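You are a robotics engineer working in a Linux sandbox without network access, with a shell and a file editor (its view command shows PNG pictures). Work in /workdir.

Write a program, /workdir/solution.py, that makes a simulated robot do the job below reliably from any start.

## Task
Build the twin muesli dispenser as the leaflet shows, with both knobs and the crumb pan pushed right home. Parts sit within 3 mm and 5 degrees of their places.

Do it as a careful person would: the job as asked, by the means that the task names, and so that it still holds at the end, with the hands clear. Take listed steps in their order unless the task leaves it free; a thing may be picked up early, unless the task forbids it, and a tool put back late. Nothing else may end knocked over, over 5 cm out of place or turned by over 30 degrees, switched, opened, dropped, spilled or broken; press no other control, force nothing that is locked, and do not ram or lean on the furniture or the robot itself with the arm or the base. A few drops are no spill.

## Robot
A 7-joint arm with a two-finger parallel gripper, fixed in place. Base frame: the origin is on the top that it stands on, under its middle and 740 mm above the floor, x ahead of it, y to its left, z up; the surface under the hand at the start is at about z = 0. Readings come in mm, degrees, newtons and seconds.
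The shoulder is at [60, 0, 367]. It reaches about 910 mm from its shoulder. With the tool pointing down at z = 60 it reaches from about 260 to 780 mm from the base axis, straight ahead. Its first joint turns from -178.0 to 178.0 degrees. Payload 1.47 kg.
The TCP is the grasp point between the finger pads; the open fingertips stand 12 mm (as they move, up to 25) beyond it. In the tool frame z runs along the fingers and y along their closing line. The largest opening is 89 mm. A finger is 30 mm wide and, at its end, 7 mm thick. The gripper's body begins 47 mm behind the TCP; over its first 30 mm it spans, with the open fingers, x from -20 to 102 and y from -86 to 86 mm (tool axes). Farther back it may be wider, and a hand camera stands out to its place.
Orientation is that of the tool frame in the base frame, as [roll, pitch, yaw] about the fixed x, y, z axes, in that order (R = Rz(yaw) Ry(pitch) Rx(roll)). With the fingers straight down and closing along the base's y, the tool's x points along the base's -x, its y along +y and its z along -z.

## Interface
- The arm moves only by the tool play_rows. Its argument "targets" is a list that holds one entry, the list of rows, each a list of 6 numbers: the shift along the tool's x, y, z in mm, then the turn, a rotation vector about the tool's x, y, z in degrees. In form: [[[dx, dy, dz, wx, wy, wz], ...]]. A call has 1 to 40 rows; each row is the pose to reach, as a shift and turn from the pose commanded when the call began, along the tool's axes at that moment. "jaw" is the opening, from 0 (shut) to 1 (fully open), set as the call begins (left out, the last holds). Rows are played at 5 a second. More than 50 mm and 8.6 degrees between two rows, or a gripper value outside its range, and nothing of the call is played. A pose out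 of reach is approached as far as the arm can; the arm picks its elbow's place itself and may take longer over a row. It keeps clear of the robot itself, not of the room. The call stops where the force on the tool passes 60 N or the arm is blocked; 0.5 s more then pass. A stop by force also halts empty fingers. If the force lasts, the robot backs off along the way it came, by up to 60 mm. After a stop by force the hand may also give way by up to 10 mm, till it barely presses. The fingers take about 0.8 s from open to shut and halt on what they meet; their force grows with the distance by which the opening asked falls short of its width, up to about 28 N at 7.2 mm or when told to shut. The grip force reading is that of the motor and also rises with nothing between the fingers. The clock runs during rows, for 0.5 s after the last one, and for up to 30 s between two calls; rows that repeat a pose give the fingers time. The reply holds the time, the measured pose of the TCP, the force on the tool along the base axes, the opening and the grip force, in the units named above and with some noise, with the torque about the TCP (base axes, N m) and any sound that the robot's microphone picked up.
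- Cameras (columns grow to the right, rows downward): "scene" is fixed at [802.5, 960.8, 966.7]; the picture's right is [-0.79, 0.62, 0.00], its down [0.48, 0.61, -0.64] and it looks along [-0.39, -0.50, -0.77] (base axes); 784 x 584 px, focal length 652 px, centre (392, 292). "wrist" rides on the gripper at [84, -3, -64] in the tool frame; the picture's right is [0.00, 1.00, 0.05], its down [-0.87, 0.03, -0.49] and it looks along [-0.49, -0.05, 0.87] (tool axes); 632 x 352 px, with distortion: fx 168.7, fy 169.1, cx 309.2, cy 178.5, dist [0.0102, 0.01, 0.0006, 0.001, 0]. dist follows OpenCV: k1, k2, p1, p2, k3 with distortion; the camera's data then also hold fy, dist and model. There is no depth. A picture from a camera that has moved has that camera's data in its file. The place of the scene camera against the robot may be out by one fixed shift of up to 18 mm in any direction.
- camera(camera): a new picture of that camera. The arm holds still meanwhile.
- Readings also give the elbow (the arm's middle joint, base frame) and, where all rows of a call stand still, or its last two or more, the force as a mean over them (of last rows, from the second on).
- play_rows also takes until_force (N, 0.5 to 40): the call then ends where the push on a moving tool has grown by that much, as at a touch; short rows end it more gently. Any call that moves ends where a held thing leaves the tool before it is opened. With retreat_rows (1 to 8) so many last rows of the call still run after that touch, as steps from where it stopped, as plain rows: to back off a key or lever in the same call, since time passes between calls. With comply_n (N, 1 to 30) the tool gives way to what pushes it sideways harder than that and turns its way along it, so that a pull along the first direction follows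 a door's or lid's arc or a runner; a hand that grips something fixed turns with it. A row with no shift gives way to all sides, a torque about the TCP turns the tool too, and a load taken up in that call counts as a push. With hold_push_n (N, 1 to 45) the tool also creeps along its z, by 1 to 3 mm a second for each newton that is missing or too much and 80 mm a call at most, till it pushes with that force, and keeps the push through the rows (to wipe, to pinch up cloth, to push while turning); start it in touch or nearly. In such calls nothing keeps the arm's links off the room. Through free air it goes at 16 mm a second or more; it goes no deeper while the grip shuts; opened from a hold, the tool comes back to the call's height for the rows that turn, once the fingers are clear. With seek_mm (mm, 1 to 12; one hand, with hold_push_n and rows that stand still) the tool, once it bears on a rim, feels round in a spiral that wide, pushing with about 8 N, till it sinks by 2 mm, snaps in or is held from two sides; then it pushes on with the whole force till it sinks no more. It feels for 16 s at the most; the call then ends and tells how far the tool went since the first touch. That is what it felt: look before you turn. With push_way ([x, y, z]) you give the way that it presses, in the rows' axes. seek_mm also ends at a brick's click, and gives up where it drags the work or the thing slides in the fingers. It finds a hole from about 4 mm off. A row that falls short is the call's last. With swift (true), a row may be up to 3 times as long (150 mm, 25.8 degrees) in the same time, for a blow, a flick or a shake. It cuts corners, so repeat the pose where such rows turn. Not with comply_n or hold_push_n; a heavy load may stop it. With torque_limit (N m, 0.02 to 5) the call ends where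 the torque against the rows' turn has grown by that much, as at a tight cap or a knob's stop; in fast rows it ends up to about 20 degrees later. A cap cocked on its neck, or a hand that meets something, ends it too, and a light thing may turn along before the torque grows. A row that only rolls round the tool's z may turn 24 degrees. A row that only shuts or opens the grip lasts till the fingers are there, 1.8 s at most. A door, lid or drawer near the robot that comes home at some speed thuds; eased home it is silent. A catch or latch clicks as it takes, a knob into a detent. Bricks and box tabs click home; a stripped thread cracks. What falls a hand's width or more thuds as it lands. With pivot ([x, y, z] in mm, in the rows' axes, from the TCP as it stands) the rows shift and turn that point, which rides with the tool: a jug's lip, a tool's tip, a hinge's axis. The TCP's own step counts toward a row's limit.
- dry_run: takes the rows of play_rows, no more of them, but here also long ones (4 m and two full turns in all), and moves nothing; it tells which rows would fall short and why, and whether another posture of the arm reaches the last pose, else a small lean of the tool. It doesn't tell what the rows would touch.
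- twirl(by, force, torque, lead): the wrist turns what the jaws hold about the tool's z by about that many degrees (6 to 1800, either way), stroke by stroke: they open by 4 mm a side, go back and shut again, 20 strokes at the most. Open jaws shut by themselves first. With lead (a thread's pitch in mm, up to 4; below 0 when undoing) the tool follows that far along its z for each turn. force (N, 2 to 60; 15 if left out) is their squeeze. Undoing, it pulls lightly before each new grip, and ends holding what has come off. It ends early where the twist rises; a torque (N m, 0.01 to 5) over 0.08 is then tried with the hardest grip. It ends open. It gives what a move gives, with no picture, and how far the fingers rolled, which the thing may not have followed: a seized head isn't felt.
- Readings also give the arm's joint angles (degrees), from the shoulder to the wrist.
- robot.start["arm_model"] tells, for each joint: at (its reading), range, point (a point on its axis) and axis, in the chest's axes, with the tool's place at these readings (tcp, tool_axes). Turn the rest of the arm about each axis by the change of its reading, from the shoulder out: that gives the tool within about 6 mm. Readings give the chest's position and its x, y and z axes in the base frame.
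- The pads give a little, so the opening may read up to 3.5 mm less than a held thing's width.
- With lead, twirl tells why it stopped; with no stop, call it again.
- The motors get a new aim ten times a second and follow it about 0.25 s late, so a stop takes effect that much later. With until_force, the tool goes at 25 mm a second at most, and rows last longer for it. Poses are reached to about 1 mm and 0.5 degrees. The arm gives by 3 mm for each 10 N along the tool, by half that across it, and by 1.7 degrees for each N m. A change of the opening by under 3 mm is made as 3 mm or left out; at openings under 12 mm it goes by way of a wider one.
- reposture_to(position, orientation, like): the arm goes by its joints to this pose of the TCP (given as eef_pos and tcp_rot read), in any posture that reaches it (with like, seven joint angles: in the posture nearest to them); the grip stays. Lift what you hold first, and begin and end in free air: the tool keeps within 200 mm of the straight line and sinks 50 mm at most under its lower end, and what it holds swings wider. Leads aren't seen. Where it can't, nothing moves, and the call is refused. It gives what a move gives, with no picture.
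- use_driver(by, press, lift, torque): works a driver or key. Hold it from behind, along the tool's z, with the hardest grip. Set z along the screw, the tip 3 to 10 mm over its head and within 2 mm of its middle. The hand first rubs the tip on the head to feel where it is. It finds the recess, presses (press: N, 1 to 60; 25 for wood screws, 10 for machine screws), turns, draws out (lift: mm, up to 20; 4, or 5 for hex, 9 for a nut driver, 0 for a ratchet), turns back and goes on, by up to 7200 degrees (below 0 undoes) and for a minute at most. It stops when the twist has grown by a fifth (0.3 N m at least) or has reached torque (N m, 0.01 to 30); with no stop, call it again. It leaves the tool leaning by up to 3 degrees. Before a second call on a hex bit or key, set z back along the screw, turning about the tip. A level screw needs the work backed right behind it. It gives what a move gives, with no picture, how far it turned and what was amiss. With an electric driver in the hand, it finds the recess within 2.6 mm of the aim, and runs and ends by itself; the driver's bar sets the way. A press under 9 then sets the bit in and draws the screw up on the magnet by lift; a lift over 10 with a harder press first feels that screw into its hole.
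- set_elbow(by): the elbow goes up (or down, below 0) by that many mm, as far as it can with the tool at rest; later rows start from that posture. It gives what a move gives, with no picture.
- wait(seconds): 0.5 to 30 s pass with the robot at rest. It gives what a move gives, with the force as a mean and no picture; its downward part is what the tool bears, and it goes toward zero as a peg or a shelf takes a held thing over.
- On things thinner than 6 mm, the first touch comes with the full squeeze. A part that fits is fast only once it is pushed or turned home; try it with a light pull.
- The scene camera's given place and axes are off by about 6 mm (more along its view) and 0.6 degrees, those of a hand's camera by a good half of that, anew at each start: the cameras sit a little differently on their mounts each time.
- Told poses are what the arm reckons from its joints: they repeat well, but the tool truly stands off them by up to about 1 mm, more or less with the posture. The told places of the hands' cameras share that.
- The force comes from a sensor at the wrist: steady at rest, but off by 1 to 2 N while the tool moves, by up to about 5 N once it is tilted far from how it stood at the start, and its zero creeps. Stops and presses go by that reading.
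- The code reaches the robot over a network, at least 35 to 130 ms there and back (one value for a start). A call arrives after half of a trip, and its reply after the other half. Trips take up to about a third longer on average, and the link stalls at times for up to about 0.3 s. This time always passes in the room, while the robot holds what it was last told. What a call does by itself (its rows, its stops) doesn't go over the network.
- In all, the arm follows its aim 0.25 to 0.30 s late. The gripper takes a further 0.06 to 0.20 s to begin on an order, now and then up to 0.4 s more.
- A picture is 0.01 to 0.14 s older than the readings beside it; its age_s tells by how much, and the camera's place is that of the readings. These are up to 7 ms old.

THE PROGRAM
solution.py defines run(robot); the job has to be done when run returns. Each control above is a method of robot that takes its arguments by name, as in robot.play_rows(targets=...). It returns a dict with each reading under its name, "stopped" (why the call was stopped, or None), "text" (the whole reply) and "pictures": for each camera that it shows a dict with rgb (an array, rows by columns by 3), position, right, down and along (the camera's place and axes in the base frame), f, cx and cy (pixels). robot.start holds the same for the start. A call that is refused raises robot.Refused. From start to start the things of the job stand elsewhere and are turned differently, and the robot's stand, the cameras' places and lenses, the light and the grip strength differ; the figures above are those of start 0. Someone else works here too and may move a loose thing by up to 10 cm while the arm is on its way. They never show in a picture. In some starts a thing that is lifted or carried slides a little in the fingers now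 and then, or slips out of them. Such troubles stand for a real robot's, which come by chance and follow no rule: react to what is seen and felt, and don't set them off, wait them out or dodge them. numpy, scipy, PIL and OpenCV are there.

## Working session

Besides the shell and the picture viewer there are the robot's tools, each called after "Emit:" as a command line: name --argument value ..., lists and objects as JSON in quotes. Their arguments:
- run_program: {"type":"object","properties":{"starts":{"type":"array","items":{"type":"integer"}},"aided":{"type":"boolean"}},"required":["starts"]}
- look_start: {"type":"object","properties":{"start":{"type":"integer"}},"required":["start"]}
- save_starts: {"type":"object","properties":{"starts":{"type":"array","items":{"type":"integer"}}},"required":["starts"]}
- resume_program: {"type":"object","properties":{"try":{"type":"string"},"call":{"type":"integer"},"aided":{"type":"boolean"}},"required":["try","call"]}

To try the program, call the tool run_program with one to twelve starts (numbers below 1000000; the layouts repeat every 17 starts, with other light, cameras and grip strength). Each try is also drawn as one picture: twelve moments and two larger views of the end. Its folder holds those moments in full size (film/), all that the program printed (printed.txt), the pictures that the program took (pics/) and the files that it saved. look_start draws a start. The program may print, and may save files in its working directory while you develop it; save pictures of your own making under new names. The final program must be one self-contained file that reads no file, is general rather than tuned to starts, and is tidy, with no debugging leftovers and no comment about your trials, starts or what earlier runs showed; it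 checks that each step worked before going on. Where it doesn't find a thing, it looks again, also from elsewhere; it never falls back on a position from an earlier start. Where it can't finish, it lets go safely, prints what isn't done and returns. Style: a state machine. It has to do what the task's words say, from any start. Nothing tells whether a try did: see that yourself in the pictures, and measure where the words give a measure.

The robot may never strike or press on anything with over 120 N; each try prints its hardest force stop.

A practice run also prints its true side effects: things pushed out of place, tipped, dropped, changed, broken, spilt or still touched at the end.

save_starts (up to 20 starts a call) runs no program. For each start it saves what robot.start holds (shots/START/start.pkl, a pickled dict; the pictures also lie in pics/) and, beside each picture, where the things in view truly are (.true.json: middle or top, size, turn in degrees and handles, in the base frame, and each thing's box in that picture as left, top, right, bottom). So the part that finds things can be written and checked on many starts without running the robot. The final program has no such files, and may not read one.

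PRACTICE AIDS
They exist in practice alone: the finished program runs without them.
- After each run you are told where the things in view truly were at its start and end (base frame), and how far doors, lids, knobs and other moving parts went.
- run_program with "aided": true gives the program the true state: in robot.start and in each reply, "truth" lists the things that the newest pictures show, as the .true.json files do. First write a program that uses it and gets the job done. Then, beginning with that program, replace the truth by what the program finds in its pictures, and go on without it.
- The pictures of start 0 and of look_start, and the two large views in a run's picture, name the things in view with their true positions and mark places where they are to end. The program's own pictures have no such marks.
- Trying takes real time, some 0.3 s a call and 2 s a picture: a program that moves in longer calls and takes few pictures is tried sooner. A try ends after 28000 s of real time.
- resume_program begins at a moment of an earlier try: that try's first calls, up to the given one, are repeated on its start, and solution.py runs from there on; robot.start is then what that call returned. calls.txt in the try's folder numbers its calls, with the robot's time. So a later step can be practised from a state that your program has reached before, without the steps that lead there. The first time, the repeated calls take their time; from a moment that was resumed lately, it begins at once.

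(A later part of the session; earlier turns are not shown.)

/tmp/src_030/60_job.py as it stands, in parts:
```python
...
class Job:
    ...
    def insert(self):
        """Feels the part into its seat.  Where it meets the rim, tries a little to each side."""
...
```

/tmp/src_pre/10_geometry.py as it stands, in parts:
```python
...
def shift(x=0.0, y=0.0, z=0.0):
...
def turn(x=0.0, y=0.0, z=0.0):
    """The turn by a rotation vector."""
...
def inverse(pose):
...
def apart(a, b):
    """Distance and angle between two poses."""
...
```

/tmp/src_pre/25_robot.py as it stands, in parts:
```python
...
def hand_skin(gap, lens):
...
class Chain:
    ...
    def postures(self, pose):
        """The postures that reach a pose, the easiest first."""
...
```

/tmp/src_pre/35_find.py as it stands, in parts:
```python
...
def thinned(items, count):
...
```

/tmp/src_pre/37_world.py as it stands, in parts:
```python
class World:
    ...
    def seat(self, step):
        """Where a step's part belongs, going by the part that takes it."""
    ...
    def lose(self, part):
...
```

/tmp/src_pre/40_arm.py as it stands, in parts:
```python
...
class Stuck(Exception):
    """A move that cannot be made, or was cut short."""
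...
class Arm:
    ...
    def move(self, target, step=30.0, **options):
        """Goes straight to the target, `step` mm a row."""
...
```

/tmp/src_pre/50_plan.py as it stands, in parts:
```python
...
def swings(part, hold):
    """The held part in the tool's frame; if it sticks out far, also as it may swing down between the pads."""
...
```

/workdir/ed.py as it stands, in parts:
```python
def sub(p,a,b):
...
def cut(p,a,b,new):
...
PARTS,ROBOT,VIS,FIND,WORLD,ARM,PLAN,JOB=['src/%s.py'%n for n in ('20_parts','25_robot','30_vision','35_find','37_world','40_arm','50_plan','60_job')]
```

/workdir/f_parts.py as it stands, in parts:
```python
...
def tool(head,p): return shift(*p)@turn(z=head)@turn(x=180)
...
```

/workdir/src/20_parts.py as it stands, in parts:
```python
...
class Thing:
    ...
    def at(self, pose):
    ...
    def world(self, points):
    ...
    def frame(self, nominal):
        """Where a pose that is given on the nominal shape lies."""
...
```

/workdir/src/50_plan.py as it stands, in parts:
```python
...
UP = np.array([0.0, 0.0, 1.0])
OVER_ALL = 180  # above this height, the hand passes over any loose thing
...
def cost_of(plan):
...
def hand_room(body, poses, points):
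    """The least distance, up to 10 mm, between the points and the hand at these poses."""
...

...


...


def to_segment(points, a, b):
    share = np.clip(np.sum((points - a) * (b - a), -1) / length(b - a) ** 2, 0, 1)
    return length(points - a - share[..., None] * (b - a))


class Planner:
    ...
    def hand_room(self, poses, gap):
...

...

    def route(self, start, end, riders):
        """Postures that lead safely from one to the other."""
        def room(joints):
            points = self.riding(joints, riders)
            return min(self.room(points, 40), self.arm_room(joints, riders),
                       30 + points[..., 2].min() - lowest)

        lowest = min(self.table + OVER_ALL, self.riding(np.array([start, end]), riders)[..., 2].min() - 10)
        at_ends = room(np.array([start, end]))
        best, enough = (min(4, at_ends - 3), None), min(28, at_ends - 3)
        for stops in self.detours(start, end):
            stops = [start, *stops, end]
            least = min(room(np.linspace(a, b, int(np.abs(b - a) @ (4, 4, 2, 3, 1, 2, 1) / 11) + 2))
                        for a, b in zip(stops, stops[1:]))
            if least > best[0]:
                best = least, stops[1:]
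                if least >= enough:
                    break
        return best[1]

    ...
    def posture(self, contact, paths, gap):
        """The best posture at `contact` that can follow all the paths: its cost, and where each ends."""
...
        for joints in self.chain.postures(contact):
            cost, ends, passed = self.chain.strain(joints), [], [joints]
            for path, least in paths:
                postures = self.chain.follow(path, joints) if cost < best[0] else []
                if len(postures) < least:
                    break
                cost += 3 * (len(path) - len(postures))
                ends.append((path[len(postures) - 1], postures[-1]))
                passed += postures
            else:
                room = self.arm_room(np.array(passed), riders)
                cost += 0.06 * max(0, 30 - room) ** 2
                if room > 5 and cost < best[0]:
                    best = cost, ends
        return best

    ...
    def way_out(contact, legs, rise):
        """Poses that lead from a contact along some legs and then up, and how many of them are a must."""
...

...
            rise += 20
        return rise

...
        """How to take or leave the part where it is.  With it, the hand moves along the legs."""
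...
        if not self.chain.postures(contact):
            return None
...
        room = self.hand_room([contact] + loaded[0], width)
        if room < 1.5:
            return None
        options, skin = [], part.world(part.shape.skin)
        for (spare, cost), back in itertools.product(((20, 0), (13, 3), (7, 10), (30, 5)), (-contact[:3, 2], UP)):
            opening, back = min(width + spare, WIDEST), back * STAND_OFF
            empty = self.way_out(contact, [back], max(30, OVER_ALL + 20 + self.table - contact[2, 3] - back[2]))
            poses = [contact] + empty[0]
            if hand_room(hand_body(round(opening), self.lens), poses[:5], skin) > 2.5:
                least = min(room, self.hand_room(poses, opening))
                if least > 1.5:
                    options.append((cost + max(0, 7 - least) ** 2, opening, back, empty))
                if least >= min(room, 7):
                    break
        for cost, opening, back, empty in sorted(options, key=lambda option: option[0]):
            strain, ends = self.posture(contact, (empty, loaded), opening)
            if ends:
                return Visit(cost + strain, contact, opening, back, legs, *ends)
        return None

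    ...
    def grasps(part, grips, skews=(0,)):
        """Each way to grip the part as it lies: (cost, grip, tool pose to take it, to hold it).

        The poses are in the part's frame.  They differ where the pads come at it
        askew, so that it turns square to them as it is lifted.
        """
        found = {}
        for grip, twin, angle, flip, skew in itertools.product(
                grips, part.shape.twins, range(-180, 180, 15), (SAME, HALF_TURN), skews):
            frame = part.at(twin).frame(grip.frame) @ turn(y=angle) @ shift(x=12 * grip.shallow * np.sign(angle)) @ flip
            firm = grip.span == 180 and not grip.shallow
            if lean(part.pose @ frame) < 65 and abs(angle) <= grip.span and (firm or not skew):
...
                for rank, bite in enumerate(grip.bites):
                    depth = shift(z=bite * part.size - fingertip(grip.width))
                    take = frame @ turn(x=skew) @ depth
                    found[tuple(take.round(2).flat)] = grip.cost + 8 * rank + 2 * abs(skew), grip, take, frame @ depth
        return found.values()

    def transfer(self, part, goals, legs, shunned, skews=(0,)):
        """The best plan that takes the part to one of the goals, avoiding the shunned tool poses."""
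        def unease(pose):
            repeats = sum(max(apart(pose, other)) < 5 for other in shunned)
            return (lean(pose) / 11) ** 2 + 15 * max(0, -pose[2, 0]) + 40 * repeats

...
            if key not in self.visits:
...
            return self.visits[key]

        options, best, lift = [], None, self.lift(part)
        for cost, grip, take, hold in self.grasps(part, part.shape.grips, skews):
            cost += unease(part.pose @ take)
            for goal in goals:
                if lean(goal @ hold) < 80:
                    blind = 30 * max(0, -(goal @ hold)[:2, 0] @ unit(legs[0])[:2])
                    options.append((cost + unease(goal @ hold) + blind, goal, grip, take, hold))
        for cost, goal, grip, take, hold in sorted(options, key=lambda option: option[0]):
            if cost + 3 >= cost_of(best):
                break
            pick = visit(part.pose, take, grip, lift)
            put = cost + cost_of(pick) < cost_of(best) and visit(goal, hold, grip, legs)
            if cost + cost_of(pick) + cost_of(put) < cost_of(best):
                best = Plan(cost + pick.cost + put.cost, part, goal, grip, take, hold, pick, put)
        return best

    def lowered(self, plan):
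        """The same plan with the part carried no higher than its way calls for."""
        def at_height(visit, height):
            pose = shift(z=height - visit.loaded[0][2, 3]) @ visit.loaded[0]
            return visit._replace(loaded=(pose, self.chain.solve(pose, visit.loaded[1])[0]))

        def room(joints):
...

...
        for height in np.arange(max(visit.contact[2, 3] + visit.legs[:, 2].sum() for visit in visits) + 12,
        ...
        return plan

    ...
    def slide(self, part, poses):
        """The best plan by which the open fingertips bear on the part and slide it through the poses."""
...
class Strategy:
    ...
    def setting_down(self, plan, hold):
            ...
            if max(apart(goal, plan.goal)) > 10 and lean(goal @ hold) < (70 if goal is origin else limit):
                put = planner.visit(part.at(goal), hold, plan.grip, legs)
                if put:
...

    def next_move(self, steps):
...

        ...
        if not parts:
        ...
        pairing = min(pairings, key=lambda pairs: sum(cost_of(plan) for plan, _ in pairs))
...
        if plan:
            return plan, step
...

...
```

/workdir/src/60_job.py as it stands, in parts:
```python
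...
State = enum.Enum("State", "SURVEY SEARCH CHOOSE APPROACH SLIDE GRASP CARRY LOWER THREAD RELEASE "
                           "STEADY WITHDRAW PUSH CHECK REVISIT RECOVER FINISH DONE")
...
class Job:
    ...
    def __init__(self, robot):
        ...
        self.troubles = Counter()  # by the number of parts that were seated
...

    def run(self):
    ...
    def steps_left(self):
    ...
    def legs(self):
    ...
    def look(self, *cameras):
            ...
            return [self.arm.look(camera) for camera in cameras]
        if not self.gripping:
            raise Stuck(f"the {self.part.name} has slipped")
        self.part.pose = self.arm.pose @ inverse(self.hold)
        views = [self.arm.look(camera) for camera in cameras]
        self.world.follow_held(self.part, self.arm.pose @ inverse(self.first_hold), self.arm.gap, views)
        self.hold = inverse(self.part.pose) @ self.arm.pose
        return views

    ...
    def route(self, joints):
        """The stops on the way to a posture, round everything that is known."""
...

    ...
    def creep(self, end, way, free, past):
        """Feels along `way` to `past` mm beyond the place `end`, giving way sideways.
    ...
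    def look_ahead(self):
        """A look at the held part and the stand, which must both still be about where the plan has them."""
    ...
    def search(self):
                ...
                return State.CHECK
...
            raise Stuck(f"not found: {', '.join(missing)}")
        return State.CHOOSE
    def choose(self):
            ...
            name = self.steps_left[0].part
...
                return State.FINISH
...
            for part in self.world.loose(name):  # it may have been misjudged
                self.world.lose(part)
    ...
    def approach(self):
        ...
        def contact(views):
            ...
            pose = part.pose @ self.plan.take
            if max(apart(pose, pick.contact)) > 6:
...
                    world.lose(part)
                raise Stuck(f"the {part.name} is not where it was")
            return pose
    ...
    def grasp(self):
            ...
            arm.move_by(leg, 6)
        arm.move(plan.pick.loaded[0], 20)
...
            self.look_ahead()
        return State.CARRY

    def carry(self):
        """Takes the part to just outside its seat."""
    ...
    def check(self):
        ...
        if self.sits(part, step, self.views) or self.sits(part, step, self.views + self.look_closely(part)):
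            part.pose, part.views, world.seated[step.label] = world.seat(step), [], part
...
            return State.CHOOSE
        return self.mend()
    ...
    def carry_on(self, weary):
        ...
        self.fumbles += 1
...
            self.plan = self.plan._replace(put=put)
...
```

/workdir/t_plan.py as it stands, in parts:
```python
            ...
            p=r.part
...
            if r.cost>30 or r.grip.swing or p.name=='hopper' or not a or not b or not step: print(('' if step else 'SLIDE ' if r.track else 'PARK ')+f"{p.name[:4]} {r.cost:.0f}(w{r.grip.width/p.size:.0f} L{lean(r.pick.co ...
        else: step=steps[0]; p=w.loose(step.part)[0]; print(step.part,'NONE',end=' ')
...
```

```bash
cd /workdir; cat src/20_parts.py; cat x_log.py; cat build.py; cat t_plan.py; cat judge.py; cat ed.py; cat lg.sh
```

```text
# --------------------------------------------------------------------------
# The things on the table, at nominal size
# --------------------------------------------------------------------------

# A way to hold a part.  `frame` is the place between the pads (y: the closing
# line, z: along the fingers), about whose y the tool may lean by up to `span`.
# `bites` are the lengths by which the fingertips may pass that place, the best first.
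# A `shallow` grip takes the edges of a flat thing with the pads' foremost corners.
Grip = namedtuple("Grip", "frame width bites cost shallow span", defaults=[False, 180])

SAME, HALF_TURN, DOWN = np.eye(4), turn(z=180), turn(x=180)


class Shape:
    """One kind of thing.

    `twins` are the turns that leave it looking the same, `rests` the ways in
    which it can lie (the usual one first), and `hue` names its colour.  Other things
    can lie on its `ledges`, each given by its middle, half its width and half its depth.
    What tips over easily is given a wider `berth` by the hand.  The `presses` are
    like grips, but the fingers stay open and bear on a face, to slide the thing along.
    """

    def __init__(self, solids, spacing, twins=(SAME,), rests=(SAME,), grips=(), hue=None,
                 clear=False, ledges=(), berth=0, presses=()):
        self.body, self.presses = Body(solids), presses
        self.twins, self.grips, self.hue, self.clear, self.ledges = twins, grips, hue, clear, ledges
        self.rests = [shift(z=-carry(rest, self.body.corners)[:, 2].min())
                      @ shift(*-carry(rest, self.body.middle)[:2]) @ rest for rest in rests]
        self.outline = Outline(self.body, spacing)
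        self.skin = self.body.skin(max(4.0, 1.4 * spacing))
        self.bounds = self.skin + berth * np.sign(self.skin - self.body.middle)
        cloud = np.random.default_rng(0).uniform(self.skin.min(0), self.skin.max(0), (600, 3))
        self.core = cloud[self.body.distance(cloud) < 0][:60]


def stand_shape():
    solids = [box(-160, 160, -85, 85, 0, 8.5), box(-160, 160, 61, 71.5, 8.5, 111.6),
              box(-160, 160, -35, -7, 111.6, 125), box(-160, 160, 27, 71.5, 111.6, 125),
              box(-48, 48, -7, 27, 111.6, 125)]
    for side in (-1, 1):
        solids += [box(side * 88, side * 160, -7, 27, 111.6, 125),
                   box(side * 106.7, side * 112.7, -85, 58, 8.5, 16.5)]
        solids += [wall + (side * 128.2, -24, 0)
                   for wall in walls((28.7, 5.6, 125), (28.7, 5.6, 137), 3)]
    return Shape(solids, 4, ledges=[((0, 18, 125), 160, 53), ((0, 0, 8.5), 160, 85)])


def pan_shape():
    rim = loft(oblong(104, 54, 4.5), oblong(100, 50, 4.5), oblong(105, 55, 14), oblong(102.5, 52.5, 14))
    solids = [box(-104, 104, -54, 54, 0, 4.5), box(-25, 25, -54.5, -50.5, 2, 36.3)]
    solids += [rim[rim[:, axis] * side > 0] for axis in (0, 1) for side in (-1, 1)]
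    return Shape(solids, 2.5, grips=[Grip(shift(0, -52.5, 27) @ DOWN, 4, (10, 4), 0)])


def tag_shape(hue):
    solids = [loft(oblong(24, 1.2, 0), oblong(25, 2, 2), oblong(25, 2, 45))]
    grips = [Grip(shift(x, 0, 38) @ DOWN, 4, (15, 8, 3), abs(x)) for x in (0, -12, 12, -24, 24)]
    grips += [Grip(shift(z=35) @ turn(z=90) @ DOWN, 50, (10,), 30)]
    grips += [Grip(shift(0, 4, z) @ turn(x=90) @ turn(z=90), 50, (4,), 40 + abs(z - 34), True) for z in (34, 40, 22, 8)]
    grips += [Grip(shift(x, 4, 22.5) @ turn(x=90), 45, (4,), 60 + abs(x), True) for x in (0, -18, 18)]
    return Shape(solids, 1.5, (SAME, HALF_TURN), (SAME, turn(x=90)), grips, hue, berth=2.5)


def chute_shape():
    solids = [loft(oblong(17.4, 14.4, 0), oblong(19.4, 16.4, 3), oblong(19.4, 16.4, 24)),
              box(-28, 28, -23, 23, 24, 27)]
    for side in (-1, 1):
        solids += [box(side * 25, side * 28, -23, 23, 24, 94), box(-28, 28, side * 20, side * 23, 24, 45.5)]
        solids += [box(end * 8.6, end * 28, side * 20, side * 23, 45.5, 94) for end in (-1, 1)]
    grips = [Grip(shift(z=76) @ turn(z=90) @ DOWN, 56, (16, 6, -4), 0), Grip(shift(z=76) @ DOWN, 46, (16, 6, -4), 3)]
    grips += [Grip(shift(26.5, 0, 86) @ turn(z=90) @ DOWN, 3, (10, 4), 20),
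              Grip(shift(0, 21.5, 86) @ DOWN, 3, (10, 4), 20)]
    return Shape(solids, 2, (SAME, HALF_TURN), (SAME, turn(x=90), turn(y=90), DOWN), grips, "red")


def wheel_shape():
    """Its axle lies along y."""
    solids = [carry(turn(x=90), loft(circle(8, -28), circle(8, 28)))]
    solids += [carry(turn(y=angle), box(-22.5, 22.5, -18.5, 18.5, -1.5, 1.5)) for angle in (0, 60, 120)]
    twins = [turn(y=angle) @ end for angle in range(0, 360, 60) for end in (SAME, HALF_TURN)]
    grips = [Grip(DOWN, 56, (11, 8), 0), Grip(turn(x=90), 40.5, (11,), 15), Grip(turn(z=90) @ DOWN, 45, (11,), 20)]
    return Shape(solids, 2, twins, (SAME, turn(x=90)), grips, "blue")


def knob_shape():
    """Its shaft points along y, from the outer face of its head."""
    shaft = carry(turn(z=30), loft(circle(4.6, 24, 6), circle(4.6, 67, 6), circle(2.7, 72, 6)))
    solids = [loft(circle(9, 0), circle(9, 0.8)), loft(circle(15.5, 0.8), circle(15.5, 24)), shaft]
    grips = [Grip(shift(y=y) @ turn(y=roll) @ turn(z=90) @ DOWN, 31.5, (9, 5), cost + abs(roll) / 10)
             for roll in (0, -15, 15, 30) for y, cost in ((1, 0), (12, 10))]
    return Shape([carry(turn(x=-90), solid) for solid in solids], 1.5,
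                 [turn(y=angle) for angle in range(0, 360, 60)], (SAME, turn(x=90)), grips, "dark")


def hopper_shape():
    solids = [box(-24.4, 24.4, -19.4, 19.4, 0, 17), loft(oblong(24.4, 19.4, 17), oblong(55, 42.5, 48.5))]
    solids += walls((55, 42.5, 48.5), (55, 42.5, 149), 3)
    grips = [Grip(shift(x, 41, 134) @ DOWN, 3, (15, 6), abs(x) / 3) for x in (0, -20, 20)]
    grips += [Grip(shift(53.5, y, 134) @ turn(z=90) @ DOWN, 3, (15, 6), 4 + abs(y) / 3) for y in (0, -12, 12)]
    grips += [Grip(shift(z=-2) @ turn(z=angle), width, (17, 11), 20, span=90) for angle, width in ((0, 38.8), (90, 48.8))]
    presses = [Grip(turn(z=side) @ shift(0, half, 99) @ turn(x=90) @ turn(z=angle), 60, (-4,), 0, True, 45)
               for side, half in ((0, 42.5), (90, 55)) for angle in range(0, 180, 30)]
    return Shape(solids, 2.5, (SAME, HALF_TURN), (SAME, turn(x=90), turn(y=90), DOWN), grips,
                 clear=True, presses=presses)


def lid_shape():
    solids = [loft(oblong(49.3, 36.8, 0), oblong(51.3, 38.8, 2), oblong(51.3, 38.8, 8)),
              box(-57, 57, -44.5, 44.5, 8, 11),
              loft(circle(6, 11), circle(6, 22)), loft(circle(11, 22), circle(11, 33))]
    grips = [Grip(shift(z=27.5) @ turn(z=angle) @ DOWN, 22, (11, 5), 0) for angle in range(0, 180, 15)]
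    return Shape(solids, 2, (SAME, HALF_TURN), grips=grips, ledges=[((0, 0, 11), 57, 44)])


def rest_shape():
    solids = [box(-56.5, 56.5, -40, 40, 0, 6), box(-53.2, -25.2, 19.2, 28.4, 6, 17),
              box(-53.2, -44.2, 19.2, 28.4, 17, 23), box(-34.2, -25.2, 19.2, 28.4, 17, 23)]
    solids += [wall + (25.7, -20.3, 0) for wall in walls((28.6, 5.6, 6), (28.6, 5.6, 18), 3)]
    return Shape(solids, 3, hue="wood", ledges=[((0, 0, 6), 60, 44)])


def holder_shape():
    solids = [box(-50, 50, -40, 40, 0, 5.5)] + walls((35.5, 30.8, 5.5), (35.5, 30.8, 23), 10.3)
    return Shape(solids, 3, (SAME, HALF_TURN), (SAME, DOWN), hue="wood")


def leaflet_shape():
    board = loft(oblong(221.5, 1.5, 0) + (0, -100, 0), oblong(221.5, 1.5, 280) + (0, 50, 0))
    return Shape([box(-221.5, 221.5, -101.5, 101.5, 0, 3), board], 8)


SHAPES = {
    "stand": stand_shape(), "pan": pan_shape(),
    "muesli tag": tag_shape("green"), "granola tag": tag_shape("orange"),
    "chute": chute_shape(), "wheel": wheel_shape(), "knob": knob_shape(),
    "hopper": hopper_shape(), "lid": lid_shape(), "rest": rest_shape(), "holder": holder_shape(),
    "leaflet": leaflet_shape(),
}

# The leaflet's steps.  Each part has its `seat` on the stand (x: to the right as
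# seen from the front, y: to the back) and goes `into` another.  Where the hand has
# no room at the seat, it sets the part down `short` of it, to the front.  The
# `legs` lead from there out into the open; the part comes in along them.
Step = namedtuple("Step", "label part seat into legs short", defaults=[0])
SIDES = (("left", -68), ("right", 68))
STEPS = [
    Step("crumb pan", "pan", shift(0, 5, 10), "stand", [(0, 0, 21), (0, -60, 0)], 55),
    Step("muesli tag", "muesli tag", shift(-128.2, -24, 125), "stand", [(0, 0, 26)]),
    Step("granola tag", "granola tag", shift(128.2, -24, 125), "stand", [(0, 0, 26)]),
    *[Step(f"{side} chute", "chute", shift(x, 10, 101), "stand", [(0, 0, 38)]) for side, x in SIDES],
    *[Step(f"{side} wheel", "wheel", shift(x, 10, 154.5), f"{side} chute", [(0, 0, 76)]) for side, x in SIDES],
    *[Step(f"{side} knob", "knob", shift(x, -40.5, 154.5), f"{side} wheel", [(0, -57, 0)]) for side, x in SIDES],
    *[Step(f"{side} hopper", "hopper", shift(x, 10, 181), f"{side} chute", [(0, 0, 28)]) for side, x in SIDES],
    *[Step(f"{side} lid", "lid", shift(x, 10, 322), f"{side} hopper", [(0, 0, 22)]) for side, x in SIDES],
]
# The parts that are pushed home, and the point on each that takes the push.
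PUSH_POINTS = {"pan": (0, -54.5, 20), "knob": (0, 0, 0)}


class Thing:
    """A shape at a place and a size."""

    def __init__(self, name, pose, size=1.0, body=None, askew=False):
        self.name, self.pose, self.size = name, pose, size
        self.shape = SHAPES.get(name)
        self.body = body or self.shape.body
        self.askew = askew  # whether it leans on something, rather than lying in one of its ways
        self.views, self.score = [], 0  # the best pictures of it at this place, and how well they show it

    def at(self, pose):
        return Thing(self.name, pose, self.size, self.body, self.askew)

    def world(self, points):
        return carry(self.pose, np.asarray(points, float) * self.size)

    def local(self, points):
        return carry(inverse(self.pose), points) / self.size

    def frame(self, nominal):
        """Where a pose that is given on the nominal shape lies."""
        return self.pose @ shift(*nominal[:3, 3] * (self.size - 1)) @ nominal

    @property
    def middle(self):
        return self.world(self.body.middle)

    @property
    def foot(self):
        return self.world(self.body.corners)[:, 2].min()

    def hides(self, points, eye):
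        """Which of the points it hides from the eye."""
        rays, middle = unit(points - eye), self.middle - eye
        near = length(middle - (rays @ middle)[:, None] * rays) < self.body.radius * self.size
        index = np.flatnonzero(near)
        for first in range(0, len(index), 4000):
            batch = index[first:first + 4000]
            near[batch] = self.body.hides(self.local(points[batch]), self.local(eye))
        return near
# ---- DEV logging
import pickle,re,time
np.set_printoptions(precision=1,suppress=True,linewidth=200)
_print=print; _log=open('log.txt','w',buffering=1)
def print(*a):
    _print(*a,file=_log)
    if str(a[0])[:1] not in '# ' and 'dropped' not in a[0]: _print(*a)
LOG=dict(shots=[]); J=[None,'']
NAMES={'crumb pan':'pan','paddle wheel':'wheel','portion knob':'knob','hopper lid':'lid','dispenser stand':'stand','parts rest':'rest','hopper holder':'holder'}
def six(T): return np.r_[T[:3,3],turn_vector(T)]
class Spy:
    def __init__(s,r): s.r=r; s.start=r.start; s.Refused=r.Refused; s.n=0
    def __getattr__(s,k):
        def f(**a):
            j=J[0]
            try: o=getattr(s.r,k)(**a); s.n+=1
            except s.Refused as e: print("    refused",k,e,j.arm.joints.round(),np.round(a.get("like",0))); raise
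            if k=='camera':
                w=j.world; arm=j.arm
                LOG['shots'].append(dict(n=s.n,cam=a['camera'],state=J[1],pose=arm.pose,joints=arm.joints,gap=arm.gap,truth=o.get('truth'),hold=j.hold,step=j.step and j.step.label,
                    part=w.things.index(j.part) if j.part in w.things else None,things=[(t.name,t.pose,t.size) for t in w.things],mounts=dict(arm.mounts),seated={k:w.things.index(t) for k,t in w.seated.items()}))
            else:
                extra={x:o[x] for x in o if x not in ('stopped','text','clock','eef_pos','tcp_rot','force','wrist_torque','finger_gap','grip_force','joint angles','elbow','truth','pictures','chest position','chest axes') and 'mean' not in x and 'joints allow' not in x and 'stopped in' not in x and 'played' not in x and 'so far' not in x}
                if o['stopped'] or extra: print(f'    #{s.n} {k}',(o['stopped'] or '')[:70],extra or '','F',o.get('force'),o['joint angles'] if 'block' in (o['stopped'] or '') else '')
            return o
        return f
NOTE=[]
def true_thing(t,size):
    n=NAMES.get(t['name'],t['name'])
    if n not in SHAPES: return None
    R=turn(z=t['yaw'])
    if n=='leaflet': size=t['size'][0]/443
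    if n=='hopper' and t['tilt']>45:
        h=t['foot_top_z'][1]-t['foot_top_z'][0]; R=R@(turn(x=-90) if h<98*size else turn(y=90))
    if n=='holder' and t['tilt']>100: R=R@DOWN
    return Thing(n,shift(*t['centre'])@R@shift(*-SHAPES[n].body.middle*size),size)
def judge(w):
    T=[t for x in LOG['shots'][-40 if J[1]=='search' else -2:] for t in x['truth'] or [] if 'centre' in t]; o=[]
    for t in w.things:
        d=min([length(t.middle-x['centre']) for x in T if NAMES.get(x['name'],x['name'])==t.name]+[999])
        if d>4 and t.name not in('leaflet','holder') or t.score<.5 and t.shape.grips and J[1]=='search': o.append(f"{t.name}:{d:.0f}mm|{t.score*100:.0f}")
    return ' '.join(o)+f' missing {w.missing()}'
def f1(v): return ','.join(f'{round(float(x),1)+0:g}' if abs(x)<9.9 else f'{x:.0f}' for x in v)
def spy_state(name):
    f=getattr(Job,name)
    def g(s):
        J[:]=s,name; t=time.process_time(); a=s.arm; x=''; r=None
        try: r=f(s); return r
        finally:
            if name=='choose' and s.plan and r==State.APPROACH: x=f"== {s.step.label if s.step else 'park '+s.part.name} cost {s.plan.cost:.0f} w{s.plan.grip.width:.0f} lean {lean(s.plan.pick.contact):.0f},{lean(s.plan.put.contact):.0f}"
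            if name=='search' or name=='approach' and not r: x=judge(s.world)
            if name in('grasp','slide'): x=f"gap {a.gap}"+(f' F{a.force}' if name=='slide' else '')
            if name=='insert' and s.hold is not None: x=f"off {f1(((a.pose@inverse(s.hold))-s.goal)[:3,3]@s.world.stand.pose[:3,:3])}"
            print(f"#{a.robot.n} {name}>{r and r.name[:4]} {x} "+' '.join(NOTE)+(f" cpu{time.process_time()-t:.0f}" if time.process_time()-t>6 else '')); NOTE.clear()
            if name in('check','recover','survey','search'): LOG['start']=a.robot.start; pickle.dump(LOG,open('log.pkl','wb'))
    setattr(Job,name,g)
def spy_fit(name):
    f=getattr(World,name)
    def g(s,*a,**k):
        t=s.stand if 'stand' in name else a[0]; p=s.seat(a[1]) if 'seat' in name else t.pose; m=t.at(p).middle; r=f(s,*a,**k)
        R=J[0].arm.pose[:3,:3] if 'held' in name else s.stand.pose[:3,:3]
        if 'held' in name: t=t.at(s.seen)
        q=min((t.pose@w for w in t.shape.twins),key=lambda q:apart(p,q)[1])
        d=np.r_[(t.middle-m)@R,turn_vector(q@inverse(p))@R]
        NOTE.append(f"{name[7:] or t.name[:4]}[{f1(d[[0,2,4]] if 'held' in name else d if 'seat' in name else d[[0,1,5]])}|{float(r)*100:.0f}]"); return r
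    setattr(World,name,g)
for _s in ('follow','follow_held','follow_stand','follow_seated'): spy_fit(_s)
_creep=Job.creep
def creep(s,end,way,free,*x,**kw):
    a=s.arm; take=a.take; tr=[]; R=s.world.stand.pose[:3,:3]
    def t(*k): take(*k); tr.append(np.r_[(a.pose[:3,3]-end)@R,(a.force-free)@R])
    a.take=t; r='?'
    try: r=_creep(s,end,way,free,*x,**kw); return r
    finally:
        del a.take; LOG.setdefault('creeps',[]).append((a.robot.n,s.step and s.step.label,np.array(tr)))
        if tr: NOTE.append(f"creep({f1([r]) if isinstance(r,float) else r} Fmax {f1(abs(np.array(tr))[:,3:].max(0))})")
Job.creep=creep
for _s in State:
    if hasattr(Job,_s.name.lower()): spy_state(_s.name.lower())
def final(j):
    import resource
    T=j.arm.robot.r.camera(camera='scene').get('truth') or []; w=j.world; o=[]
    T=T+[t for x in LOG['shots'][-6:] for t in x['truth'] or []]
    st=[t for t in T if 'stand' in t['name']]
    if st:
        S=shift(*st[0]['centre']-w.stand.middle)@w.stand.pose
        for s in [s for s in STEPS if s.label in w.seated]:
            m=Thing(s.part,w.stand.at(S).frame(s.seat),w.stand.size).middle
            c=[t for t in T if NAMES.get(t['name'],t['name'])==s.part]
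            if not c: o.append(s.label+' unseen'); continue
            t=min(c,key=lambda t:length(m-t['centre'])); d=(t['centre']-m)@S[:3,:3]; a=(t['yaw']-st[0]['yaw']+90)%180-90; tl=(t['tilt']+45)%90-45
            if length(d)>2.4 or abs(a)>2 or abs(tl)>2: o.append(f"{s.label}[{f1(d)};{a:.0f},{tl:.0f}]")
    print('END',*o,'mem',resource.getrusage(resource.RUSAGE_SELF).ru_maxrss//1000)
_sway=World.sway
def sway(s,t,*a):
    r=_sway(s,t,*a); NOTE.append(f"sway {r:.1f}/{[x['tilt'] for x in LOG['shots'][-1]['truth'] or [] if x['name']==t.name]}"); return r
World.sway=sway
_centre=Job.centre
def centre(s,f):
    _centre(s,f); NOTE.append(f"centre({f1(np.array(s.walls)-np.mean(s.walls[:2]))})")
Job.centre=centre
_seek=Arm.seek
def seek(s,*a):
    p=s.pose; _seek(s,*a); NOTE.append(f"SEEK({f1((s.pose-p)[:3,3])})")
Arm.seek=seek
def run(robot):
    try: Job(Spy(robot)).run()
    finally:
        try: final(J[0])
        except Exception as e: print('judge failed',repr(e))
        LOG['start']=robot.start; pickle.dump(LOG,open('log.pkl','wb'))
import glob,sys
s='\n\n'.join(open(f).read() for f in sorted(glob.glob('/workdir/src/*.py'))+sys.argv[1:])
if not sys.argv[1:]:
    s=''.join(l for l in s.splitlines(True) if not l.rstrip().endswith('# DEV'))
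open('/workdir/solution.py','w').write(s); compile(s,'s','exec'); print(len(s.splitlines()),'lines')
from tr import *
for i in map(int,sys.argv[1:]):
    arm,T,st=world_of(i); w=World(arm.mounts); w.stand,w.things=st,T; w.footprints=[t.world(t.body.corners) for t in T]; q=arm.joints; t0=time.time(); print(i,end=': ')
    S=Strategy(arm,w)
    for n in range(20):
        steps=[s for s in STEPS if s.label not in w.seated]
        if not steps: break
        r,step=S.next_move(steps)
        if r:
            p=r.part
            P=S.planner(p); r=r if r.track else P.lowered(r); a=S.planner().route(q,r.pick.empty[1],P.riders(r.pick.opening,None,None))
            b=S.planner(p).route(r.pick.loaded[1],r.put.loaded[1],P.riders(r.grip.width,p,r.hold)); q=r.put.empty[1]
            if r.cost>30 or not a or not b or not step: print(('' if step else 'SLIDE ' if r.track else 'PARK ')+f"{p.name[:4]} {r.cost:.0f}(w{r.grip.width/p.size:.0f} L{lean(r.pick.contact):.0f},{lean(r.put.contact):.0f};{r.pick.cost:.0f},{r.put.cost:.0f} j5 {r.pick.empty[1][4]:.0f})",f"[{len(a) if a else 'X'}{len(b) if b else 'X'}]",end=' ')
        else: step=steps[0]; p=w.loose(step.part)[0]; print(step.part,'NONE',end=' ')
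        if step: p.pose=w.seat(step); w.seated[step.label]=p
        else: p.pose=r.goal
    print('t',round(time.time()-t0),flush=True)
# usage: judge.py < lines "start: stand x y z turn | pan x y z t | m ... "
import sys, numpy as np
NOM={'pan':[(0,5,-41)],'m':[(-128.2,-24,79)],'g':[(128.2,-24,79)],'c':[(-68,10,79.5),(68,10,79.5)],'w':[(-68,10,86),(68,10,86)],
     'k':[(-68,-4.5,86),(68,-4.5,86)],'h':[(-68,10,187),(68,10,187)],'l':[(-68,10,271),(68,10,271)]}
for line in sys.stdin:
    if ':' not in line: continue
    n,rest=line.split(':'); items=[p.split() for p in rest.split('|')]
    S=np.array(items[0][1:],float); P=[(p[0],np.array(p[1:],float)) for p in items[1:]]
    s=np.mean([(v[2]-S[2])/271 for k,v in P if k=='l'])
    best=None
    for a in np.arange(-.5,.51,.1):
        t=np.radians(S[3]+a); R=np.array([[np.cos(t),-np.sin(t),0],[np.sin(t),np.cos(t),0],[0,0,1]])
        D=[(k,min(((v[:3]-S[:3])@R-s*np.array(q) for q in NOM[k]),key=np.linalg.norm),(v[3]-S[3]+90)%180-90) for k,v in P]
        if items[0][0]=='S':
            m=np.mean([d for k,d,_ in D if k in 'cmg'],0)*(1,1,0); D=[(k,d-m,a) for k,d,a in D]
        e=sum(d@d for _,d,_ in D)
        if best is None or e<best[0]: best=e,D
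    D=best[1]
    print(n,len(P),'parts, scale %.3f, worst %.1f mm, worst turn %.0f:'%(s,max(np.linalg.norm(d) for _,d,_ in D),max(abs(a) for *_,a in D)),
          *[f"{k}{d.round(1).tolist()}" for k,d,a in D if np.linalg.norm(d)>1.9])
def sub(p,a,b):
    s=open(p).read(); assert s.count(a)>=1,(p,a); open(p,'w').write(s.replace(a,b))
def cut(p,a,b,new):
    s=open(p).read(); i=s.index(a); j=s.index(b,i+1) if b else len(s); open(p,'w').write(s[:i]+new+s[j:])
PARTS,ROBOT,VIS,FIND,WORLD,ARM,PLAN,JOB=['src/%s.py'%n for n in ('20_parts','25_robot','30_vision','35_find','37_world','40_arm','50_plan','60_job')]
# lg.sh RUN from to
awk -v a=$2 -v b=$3 '/^ *#[0-9]/{n=$1; sub("#","",n); n+=0} n>=a && n<=b' runs/*$1/log.txt | sed -E 's/ Fmax [^)]*//g; s/stopped in row 3: it sank.*touch.:/seek/' | grep -vE 'release>|withdraw>|grasp>CARR' | cut -c1-${4:-190}
```

```bash
cd /workdir; rm -rf /tmp/src_pre; cp -r src /tmp/src_pre; cat > /tmp/e.py <<'EOF'
import sys; sys.path.insert(0,'/workdir')
from ed import *
sub(PARTS,'''# A `shallow` grip takes the edges of a flat thing with the pads' foremost corners.
Grip = namedtuple("Grip", "frame width bites cost shallow span", defaults=[False, 180])''',
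'''# A `shallow` grip takes the edges of a flat thing with the pads' foremost corners.
# Once lifted, the part may `swing` down between the pads by up to so many degrees.
Grip = namedtuple("Grip", "frame width bites cost shallow span swing", defaults=[False, 180, 0])''')
cut(PLAN,'def swings(part, hold):','def to_segment','''def swing_of(part, tool):
    """The angle by which the part's weight may turn it between the pads, if it sticks out far from them."""
    (x, _, z), (down_x, _, down_z) = carry(inverse(tool), part.middle), -tool[2, :3]
    lever = z * down_x - x * down_z
    return np.degrees(np.arctan2(lever, x * down_x + z * down_z)) if abs(lever) > 40 else 0


def load_points(part, hold, grip):
    """Points of the held part in the tool's frame, also as it may swing and slide."""
    points = part.at(inverse(hold)).world(thinned(part.shape.skin, 300))
    return np.vstack([carry(shift(z=25 * share) @ turn(y=grip.swing * share), points)
                      for share in np.linspace(0, 1, 5 if grip.swing else 1)])


''')
cut(PLAN,'    def riders(self, gap, part, hold):','    def route(','''    def riders(self, gap, *load):
        """Points of the hand and of its load (part, hold, grip), if any, in the tool's frame."""
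        hand = hand_skin(round(gap), self.lens)
        return np.vstack([hand, load_points(*load)]) if load else hand

''')
sub(PLAN,"best, riders = (np.inf, None), hand_skin(round(gap), self.lens)","best, riders = (np.inf, None), self.riders(gap)")
cut(PLAN,'    def visit(self, part, grasp, width, legs):','        if room < 1.5:','''    def headroom(self, load, grip):
        """How far a load with these points has to rise to be free of everything, however it swings."""
        rise = max(45, OVER_ALL + self.table - load[:, 2].min())
        while grip.swing and self.room(load + rise * UP, 22) < 22:
            rise += 20
        return rise

    def visit(self, part, grasp, grip, legs):
        """How to take or leave the part where it is.  With it, the hand moves along the legs."""
        contact, width = part.pose @ grasp, grip.width
        if not self.chain.postures(contact):
            return None
        load = carry(contact, load_points(part, grasp, grip)) + legs.sum(0)
        loaded = self.way_out(contact, legs, self.headroom(load, grip))
        room = self.hand_room([contact] + loaded[0], width)
''')
sub(PLAN,"grip = grip._replace(width=grip.width * part.size)","grip = grip._replace(width=grip.width * part.size, swing=swing_of(part, part.pose @ frame))")
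sub(PLAN,'''        def visit(pose, grasp, width, way):
            key = tuple(np.concatenate([pose @ grasp, part.at(pose).middle, way], axis=None).round(2))
            if key not in self.visits:
                self.visits[key] = self.visit(part.at(pose), grasp, width, way)''','''        def visit(pose, grasp, grip, way):
            key = tuple(np.concatenate([pose @ grasp, part.at(pose).middle, way, grip.swing], axis=None).round(2))
            if key not in self.visits:
                self.visits[key] = self.visit(part.at(pose), grasp, grip, way)''')
sub(PLAN,"visit(part.pose, take, grip.width, lift)","visit(part.pose, take, grip, lift)")
sub(PLAN,"visit(goal, hold, grip.width, legs)","visit(goal, hold, grip, legs)")
sub(PLAN,"self.riders(plan.grip.width, plan.part, plan.hold)","self.riders(plan.grip.width, plan.part, plan.hold, plan.grip)")
sub(PLAN,"planner.visit(part.at(goal), hold, plan.grip.width, legs)","planner.visit(part.at(goal), hold, plan.grip, legs)")
sub(PLAN,'''        plan, step = min(pairing, key=lambda pair: cost_of(pair[0]))
''','''        # A part that may swing goes first, while it has no neighbour to knock.
        plan, step = min(pairing, key=lambda pair: cost_of(pair[0]) - self.EASY * bool(pair[0] and pair[0].grip.swing))
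''')
sub(JOB,'''        planner = self.strategy.planner(None if self.hold is None else self.part)
        return planner.route(self.arm.joints, joints, planner.riders(self.arm.gap, self.part, self.hold))''',
'''        load = () if self.hold is None else (self.part, self.hold, self.plan.grip)
        planner = self.strategy.planner(self.part if load else None)
        return planner.route(self.arm.joints, joints, planner.riders(self.arm.gap, *load))''')
sub(JOB,'''        arm.move(plan.pick.loaded[0], 20)
''','''        arm.move(plan.pick.loaded[0], 20)
        if plan.grip.swing:
            self.look_ahead()
''')
# own counters
sub(JOB,'''        self.fumbles = self.sweeps = 0  # troubles with the present grip; sweeps of the table
''','''        self.strays = Counter()  # by part: how often it was not where it had seemed to be
        self.fumbles = 0  # troubles with the present grip
        self.sweeps = self.misses = 0  # sweeps of the table; those in vain since a part was last seated
''')
sub(JOB,'''        if missing and self.troubles[len(world.seated)] < 3:
            raise''','''        if missing and self.misses < 3:
            self.misses += 1
            raise''')
sub(JOB,'''            if self.troubles[len(self.world.seated)] >= 3:
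                return State.FINISH
''','''            if self.misses >= 3:
                return State.FINISH
            self.misses += 1
''')
sub(JOB,'''            if max(apart(pose, pick.contact)) > 6:
''','''            if max(apart(pose, pick.contact)) > 6:
                self.strays[part] += 1
                if self.strays[part] % 2 == 0:  # something else may have been taken for it
                    world.lose(part)
''')
sub(JOB,'''world.seat(step), [], part
''','''world.seat(step), [], part
            self.misses = 0
''')
sub(JOB,'''            if short is None or not self.gripping:
                break
''','''            if not self.gripping:
                break
            if short is None:
                if step:  # what should take the part counts as loose again, so that it is seen to
                    self.world.seated.pop(step.into, None)
                raise Stuck(f"the {self.part.name} meets nothing")
''')
sub(JOB,'''        put = self.strategy.planner(self.part).visit(self.part.at(self.goal), self.hold, self.plan.grip.width, self.legs)
        if put and not weary and self.fumbles % 3:''','''        put = self.strategy.planner(self.part).visit(self.part.at(self.goal), self.hold, self.plan.grip, self.legs)
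        due = not self.step or self.step.part == self.steps_left[0].part
        if put and due and not weary and self.fumbles % 3:''')
sub('t_plan.py',"P.riders(r.pick.opening,None,None)","P.riders(r.pick.opening)")
sub('t_plan.py',"P.riders(r.grip.width,p,r.hold)","P.riders(r.grip.width,p,r.hold,r.grip)")
sub('t_plan.py',"if r.cost>30 or","if r.cost>30 or r.grip.swing or p.name=='hopper' or")
sub('t_plan.py'," j5 {r.pick.empty[1][4]:.0f})"," sw{r.grip.swing:.0f} z{r.pick.loaded[0][2,3]:.0f},{r.put.loaded[0][2,3]:.0f})")
EOF
python3 /tmp/e.py && python3 build.py x_log.py; grep -n "swings\|riders(" src/* *.py | grep -v solution; head -20 tr.py; grep -l "creep(None" runs/*/log.txt | wc -l; grep -h "lower>.*creep(None" runs/*/log.txt | cut -c1-150 | head -40
```

```text
2583 lines
src/50_plan.py:95:    def riders(self, gap, *load):
src/50_plan.py:141:        best, riders = (np.inf, None), self.riders(gap)
src/50_plan.py:184:        """How far a load with these points has to rise to be free of everything, however it swings."""
src/50_plan.py:274:        visits, riders = (plan.pick, plan.put), self.riders(plan.grip.width, plan.part, plan.hold, plan.grip)
src/60_job.py:124:        return planner.route(self.arm.joints, joints, planner.riders(self.arm.gap, *load))
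t_plan.py:11:            P=S.planner(p); r=r if r.track else P.lowered(r); a=S.planner().route(q,r.pick.empty[1],P.riders(r.pick.opening))
t_plan.py:12:            b=S.planner(p).route(r.pick.loaded[1],r.put.loaded[1],P.riders(r.grip.width,p,r.hold,r.grip)); q=r.put.empty[1]
from dev import *
NAMES={'crumb pan':'pan','paddle wheel':'wheel','portion knob':'knob','hopper lid':'lid','dispenser stand':'stand','parts rest':'rest','hopper holder':'holder'}
def true_thing(t,size):
    n=NAMES.get(t['name'],t['name'])
    if n not in SHAPES: return None
    R=turn(z=t['yaw'])
    if n=='leaflet': size=t['size'][0]/443
    if n=='hopper' and t['tilt']>45:
        h=t['foot_top_z'][1]-t['foot_top_z'][0]; R=R@(turn(x=-90) if h<98*size else turn(y=90))
    if n=='holder' and t['tilt']>100: R=R@DOWN
    return Thing(n,shift(*t['centre'])@R@shift(*-SHAPES[n].body.middle*size),size)
def truths(lists):
    T={}
    for l in lists:
        for t in l or []: T[(t['name'],round(t['centre'][0]/30),round(t['centre'][1]/30))]=t
    size=[t for t in T.values() if 'stand' in t['name']][0]['size'][0]/320
    out=[]
    for t in T.values():
        x=true_thing(t,size)
        if x and not any(o.name==x.name and length(o.middle-x.middle)<10 for o in out): out.append(x)
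20
#1017 lower>None  creep(None Fmax 0.2,0.3,0.2)
#1049 lower>None  creep(None Fmax 0.2,0.2,0.3)
#510 lower>None  creep(None Fmax 0.2,0.2,0.3)
#541 lower>None  creep(None Fmax 0.4,0.2,0.3)
#571 lower>None  creep(None Fmax 0.3,0.4,0.7)
#613 lower>None  creep(None Fmax 0.6,0.3,0.4)
#656 lower>None  creep(None Fmax 0.2,0.2,0.1)
#691 lower>None  creep(None Fmax 0.4,0.4,0.3)
```

```bash
cd /workdir; grep -c "lower>.*creep(None" runs/*/log.txt | grep -v ':0'; for f in $(grep -l "lower>.*creep(None" runs/*/log.txt); do echo $f; grep -B6 -A3 -m1 "lower>.*creep(None" $f | cut -c1-170; done; export OMP_NUM_THREADS=1 OPENBLAS_NUM_THREADS=1; (python3 t_plan.py 0 1 2 3 4 5 6 7 > a.txt 2>&1 &  python3 t_plan.py 8 9 10 11 12 14 15 16 13 > b.txt 2>&1; wait); cat a.txt b.txt
```

```text
runs/034_start55/log.txt:2
runs/039_start93/log.txt:6
runs/034_start55/log.txt
#982 approach>GRAS  hopp[-0.2,0.1,0.1|31] hopp[0.1,0.2,0|40] hopp[-0.2,0.3,0|41] cpu10
#985 grasp>CARR gap 2.7 
DROP left hopper
GRASP: dropped
#989 recover>CARR  
#996 carry>LOWE  held[0,0.1,0.1|14] stand[-0.4,0.3,-0.1|67] held[5,8.5,1|19] stand[0,0.2,-0.1|66] stand[-1.4,-0.3,-0.2|63]
#1017 lower>None  creep(None Fmax 0.2,0.3,0.2)
LOWER: the hopper does not go in
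#1020 recover>CARR  
#1026 carry>LOWE  held[-0.1,-0.2,-0.6|14] stand[1.3,0.2,0.3|68] held[4.7,8.2,0.5|19] stand[0,0,-0.1|67] stand[-1.1,-0.3,-0.2|61]
runs/039_start93/log.txt
CARRY: the stand or the part has shifted
#475 recover>CARR  
#481 carry>None  held[0.2,0.7,0.8|19] stand[0.1,0,-0.1|74] held[13,30,6.1|33] stand[-0.1,0.1,0|69]
CARRY: the stand or the part has shifted
#484 recover>CARR  
#490 carry>LOWE  held[-76,-21,-13|12] stand[0.3,-0.4,0.1|69] held[-90,-53,-28|10] stand[-0.1,0.3,-0.1|72] cpu7
#510 lower>None  creep(None Fmax 0.2,0.2,0.3)
LOWER: the wheel does not go in
#513 recover>CARR  
#519 carry>LOWE  held[-76,-26,-2.1|12] stand[0,-0.4,0.1|71] held[-89,-54,-28|11] stand[0,0.4,-0.1|72] cpu7
0: PARK lid 27(w22 L30,30;1,3 sw0 z166,166) [13] chut 38(w56 L30,30;20,3 sw0 z262,269) [33] whee 42(w56 L15,15;7,16 sw0 z213,294) [22] hopp 10(w3 L0,0;5,1 sw0 z326,405) [11] hopp 48(w3 L30,30;26,3 sw0 z300,404) [12] t 50
1: PARK lid 56(w22 L45,45;11,4 sw0 z214,214) [13] knob 46(w32 L15,15;11,22 sw0 z207,211) [11] hopp 24(w3 L30,30;2,3 sw0 z315,388) [11] hopp 26(w3 L15,15;21,1 sw0 z315,389) [13] t 54
2: chut 39(w3 L15,15;13,3 sw0 z276,276) [12] knob 32(w32 L0,0;9,23 sw0 z210,210) [11] hopp 3(w3 L0,0;1,1 sw0 z318,384) [11] hopp 10(w3 L0,0;10,0 sw0 z318,384) [23] t 33
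3: chut 41(w56 L30,30;21,5 sw0 z251,255) [23] PARK whee 34(w45 L15,15;1,1 sw0 z125,125) [21] knob 37(w32 L0,0;14,22 sw0 z202,206) [11] hopp 2(w3 L0,0;1,0 sw0 z314,388) [11] hopp 6(w3 L0,0;4,1 sw0 z314,388) [21] t 46
4: PARK lid 26(w22 L30,30;0,3 sw0 z139,139) [12] PARK whee 87(w56 L21,15;34,2 sw0 z206,206) [12] knob 32(w32 L0,0;7,25 sw0 z204,204) [11] PARK knob 39(w32 L15,15;25,3 sw0 z207,207) [12] hopp 58(w3 L60,30;7,2 sw-90 z321,372) [11] hopp 1(w3 L0,0;1,0 sw0 z310,373) [21] t 76
5: chut 36(w46 L15,15;20,9 sw0 z262,266) [23] whee 32(w56 L15,15;3,26 sw0 z210,285) [11] knob 37(w32 L15,15;4,13 sw0 z214,218) [11] hopp 2(w3 L0,0;1,2 sw0 z323,396) [11] hopp 7(w3 L0,0;1,6 sw0 z323,396) [22] t 45
6: chut 52(w3 L15,15;25,3 sw0 z284,298) [22] hopp 6(w3 L15,15;1,1 sw0 z330,420) [11] hopp 12(w3 L15,15;7,2 sw0 z330,420) [21] t 47
7: chut 30(w46 L15,15;17,6 sw0 z258,258) [13] whee 30(w56 L15,15;9,17 sw0 z208,274) [22] knob 33(w32 L0,0;7,25 sw0 z208,208) [11] knob 41(w32 L0,0;18,23 sw0 z208,208) [11] hopp 0(w3 L0,0;0,0 sw0 z316,381) [11] hopp 8(w3 L0,0;7,1 sw0 z316,381) [22] t 28
8: SLIDE hopp 8(w60 L30,30;0,0 sw0 z228,228) [12] PARK lid 51(w22 L45,45;5,4 sw0 z155,155) [13] PARK whee 37(w45 L15,15;10,4 sw0 z204,204) [33] hopp 59(w3 L45,45;5,2 sw-101 z330,380) [22] hopp 3(w3 L0,0;1,1 sw0 z313,383) [23] t 77
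9: whee 54(w56 L15,15;28,15 sw0 z210,279) [22] knob 34(w32 L0,0;12,22 sw0 z210,210) [21] knob 41(w32 L0,0;11,22 sw0 z214,214) [11] hopp 2(w3 L0,0;0,1 sw0 z320,388) [11] hopp 13(w3 L0,0;9,0 sw0 z320,388) [33] lid 54(w22 L45,45;7,6 sw0 z220,420) [12] t 33
10: chut 41(w46 L15,15;15,12 sw0 z274,282) [33] whee 64(w56 L15,15;4,41 sw0 z213,295) [21] knob 33(w32 L15,15;11,11 sw0 z210,218) [11] knob 44(w32 L0,0;19,17 sw0 z215,223) [11] hopp 4(w3 L0,0;1,3 sw0 z327,407) [11] hopp 4(w3 L0,0;4,0 sw0 z327,407) [23] t 63
11: chut 52(w3 L15,15;25,3 sw0 z274,277) [12] whee 44(w56 L0,0;29,15 sw0 z206,279) [11] knob 33(w32 L0,0;12,21 sw0 z206,209) [11] knob 39(w32 L0,0;14,24 sw0 z206,209) [11] hopp 1(w3 L0,0;0,0 sw0 z317,389) [11] hopp 6(w3 L0,0;5,1 sw0 z317,389) [21] t 32
12: chut 57(w3 L15,15;30,3 sw0 z273,273) [12] knob 36(w32 L0,0;4,24 sw0 z212,212) [11] hopp 0(w3 L0,0;0,0 sw0 z315,379) [11] hopp 23(w3 L15,15;18,2 sw0 z315,378) [13] lid 33(w22 L15,15;27,2 sw0 z217,410) [22] t 92
14: whee 40(w56 L15,15;4,16 sw0 z210,292) [12] PARK whee 110(w45 L45,45;48,9 sw0 z206,206) [21] knob 55(w31 L0,0;8,18 sw0 z208,217) [11] hopp 1(w3 L0,0;0,0 sw0 z324,405) [11] hopp 2(w3 L0,0;1,1 sw0 z324,405) [22] t 56
15: whee 32(w56 L15,15;6,14 sw0 z205,275) [22] knob 37(w31 L0,0;12,26 sw0 z205,206) [11] hopp 1(w3 L0,0;1,0 sw0 z315,384) [22] hopp 7(w3 L0,0;0,6 sw0 z315,384) [12] t 35
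16: PARK lid 28(w22 L30,30;3,2 sw0 z225,225) [11] chut 40(w56 L30,30;14,3 sw0 z269,273) [12] whee 33(w56 L0,0;28,5 sw0 z211,286) [11] whee 81(w56 L15,15;59,18 sw0 z160,285) [22] hopp 5(w3 L0,0;4,0 sw0 z323,397) [13] hopp 34(w3 L30,30;10,3 sw0 z322,395) [22] t 32
13: SLIDE hopp 0(w60 L0,0;0,0 sw0 z256,256) [11] chut 49(w3 L15,15;23,3 sw0 z276,285) [23] whee 44(w56 L15,15;7,17 sw0 z206,289) [22] hopp 48(w3 L45,45;1,3 sw90 z336,400) [11] hopp 1(w3 L0,0;1,0 sw0 z321,402) [11] t 43
```

```bash
cd /workdir; cat x_drop.py; echo ------; cat x_resume.py; ls runs | tail -8; df -h /workdir | tail -1
```

```text
# ---- DEV: drop parts on the lift or on the way
DROPS=dict(pan=3,tag=1,chute=0,wheel=0,knob=0,hopper=1,lid=2); STOP_AT='chute'; _done=Counter(); _grasp=Job.grasp; _rng=[]
def grasp(s):
    r=_grasp(s); a=s.arm
    if not _rng: _rng.append(np.random.default_rng(int(a.robot.start['pictures']['scene']['rgb'].sum())))
    g=_rng[0]
    if _done[s.part.name]<DROPS[s.part.name.split()[-1]] and abs(a.pose[2,1])<.4:
        _done[s.part.name]+=1; u=g.uniform(-.4,.6)
        if u>0:
            to=s.route(s.plan.put.loaded[1])[0]; u*=min(1,300/max(1,length((a.chain.place(to)[0]-a.pose)[:3,3]))); a.swing(a.joints+u*(to-a.joints)); s.way_back=[]
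        a.open_to(min(WIDEST,a.gap+14)); a.open_to(0); print('# DROP'); print('DROP '+s.part.name,) if 0 else _print('DROP',file=_log); raise Stuck('dropped')
    return r
Job.grasp=grasp
_choose=Job.choose
Job.choose=lambda s: State.DONE if s.steps_left and s.steps_left[0].part==STOP_AT else _choose(s)
------
# ---- DEV: rebuild the Job from a log, and go on in a given state
def rebuild(robot,run,n):
    L=pickle.load(open(f'/workdir/runs/{run}/log.pkl','rb')); x=[s for s in L['shots'] if s['n']<=n][-1]
    now=robot.start; spy=Spy(robot); spy.start=L['start']; spy.n=n; j=Job(spy); J[0]=j; j.arm.take({**now,'stopped':None},pose_of(now))
    j.arm.mounts.update(x['mounts']); w=j.world; w.things=[Thing(*t) for t in x['things']]; w.stand=w.things[0]; w.scene_known=True
    w.seated={k:w.things[i] for k,i in x['seated'].items()}; j.hold=x['hold']; j.part=w.things[x['part']] if x['part'] is not None else None
    j.step=next((s for s in STEPS if s.label==x['step']),None)
    w.footprints=[Thing(*t).world(SHAPES[t[0]].body.corners) for t in next(s for s in L['shots'] if s['state']=='approach')['things']]
    if j.hold is not None:
        g=j.part.shape.grips[0]._replace(width=j.arm.gap+1); goal=min(w.goals(j.step),key=lambda g:apart(g,j.arm.pose@inverse(j.hold))[1])
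        put=j.strategy.planner(j.part).visit(j.part.at(goal),j.hold,g.width,w.legs(j.step)); j.plan=Plan(0,j.part,goal,g,j.hold,j.hold,put,put)
    return j
def go(j,state,until):
    while state is not State.DONE and not until(j,state):
        try: state=getattr(j,state.name.lower())()
        except Stuck as e: print(f'{state.name}: {e}'); j.troubles[len(j.world.seated)]+=1; state=State.RECOVER
048_start102
048_start103
049_start104
049_start105
049_start107
049_start132
050_start105
050_start132
/dev/vda        252G   11G   71G  13% /
```

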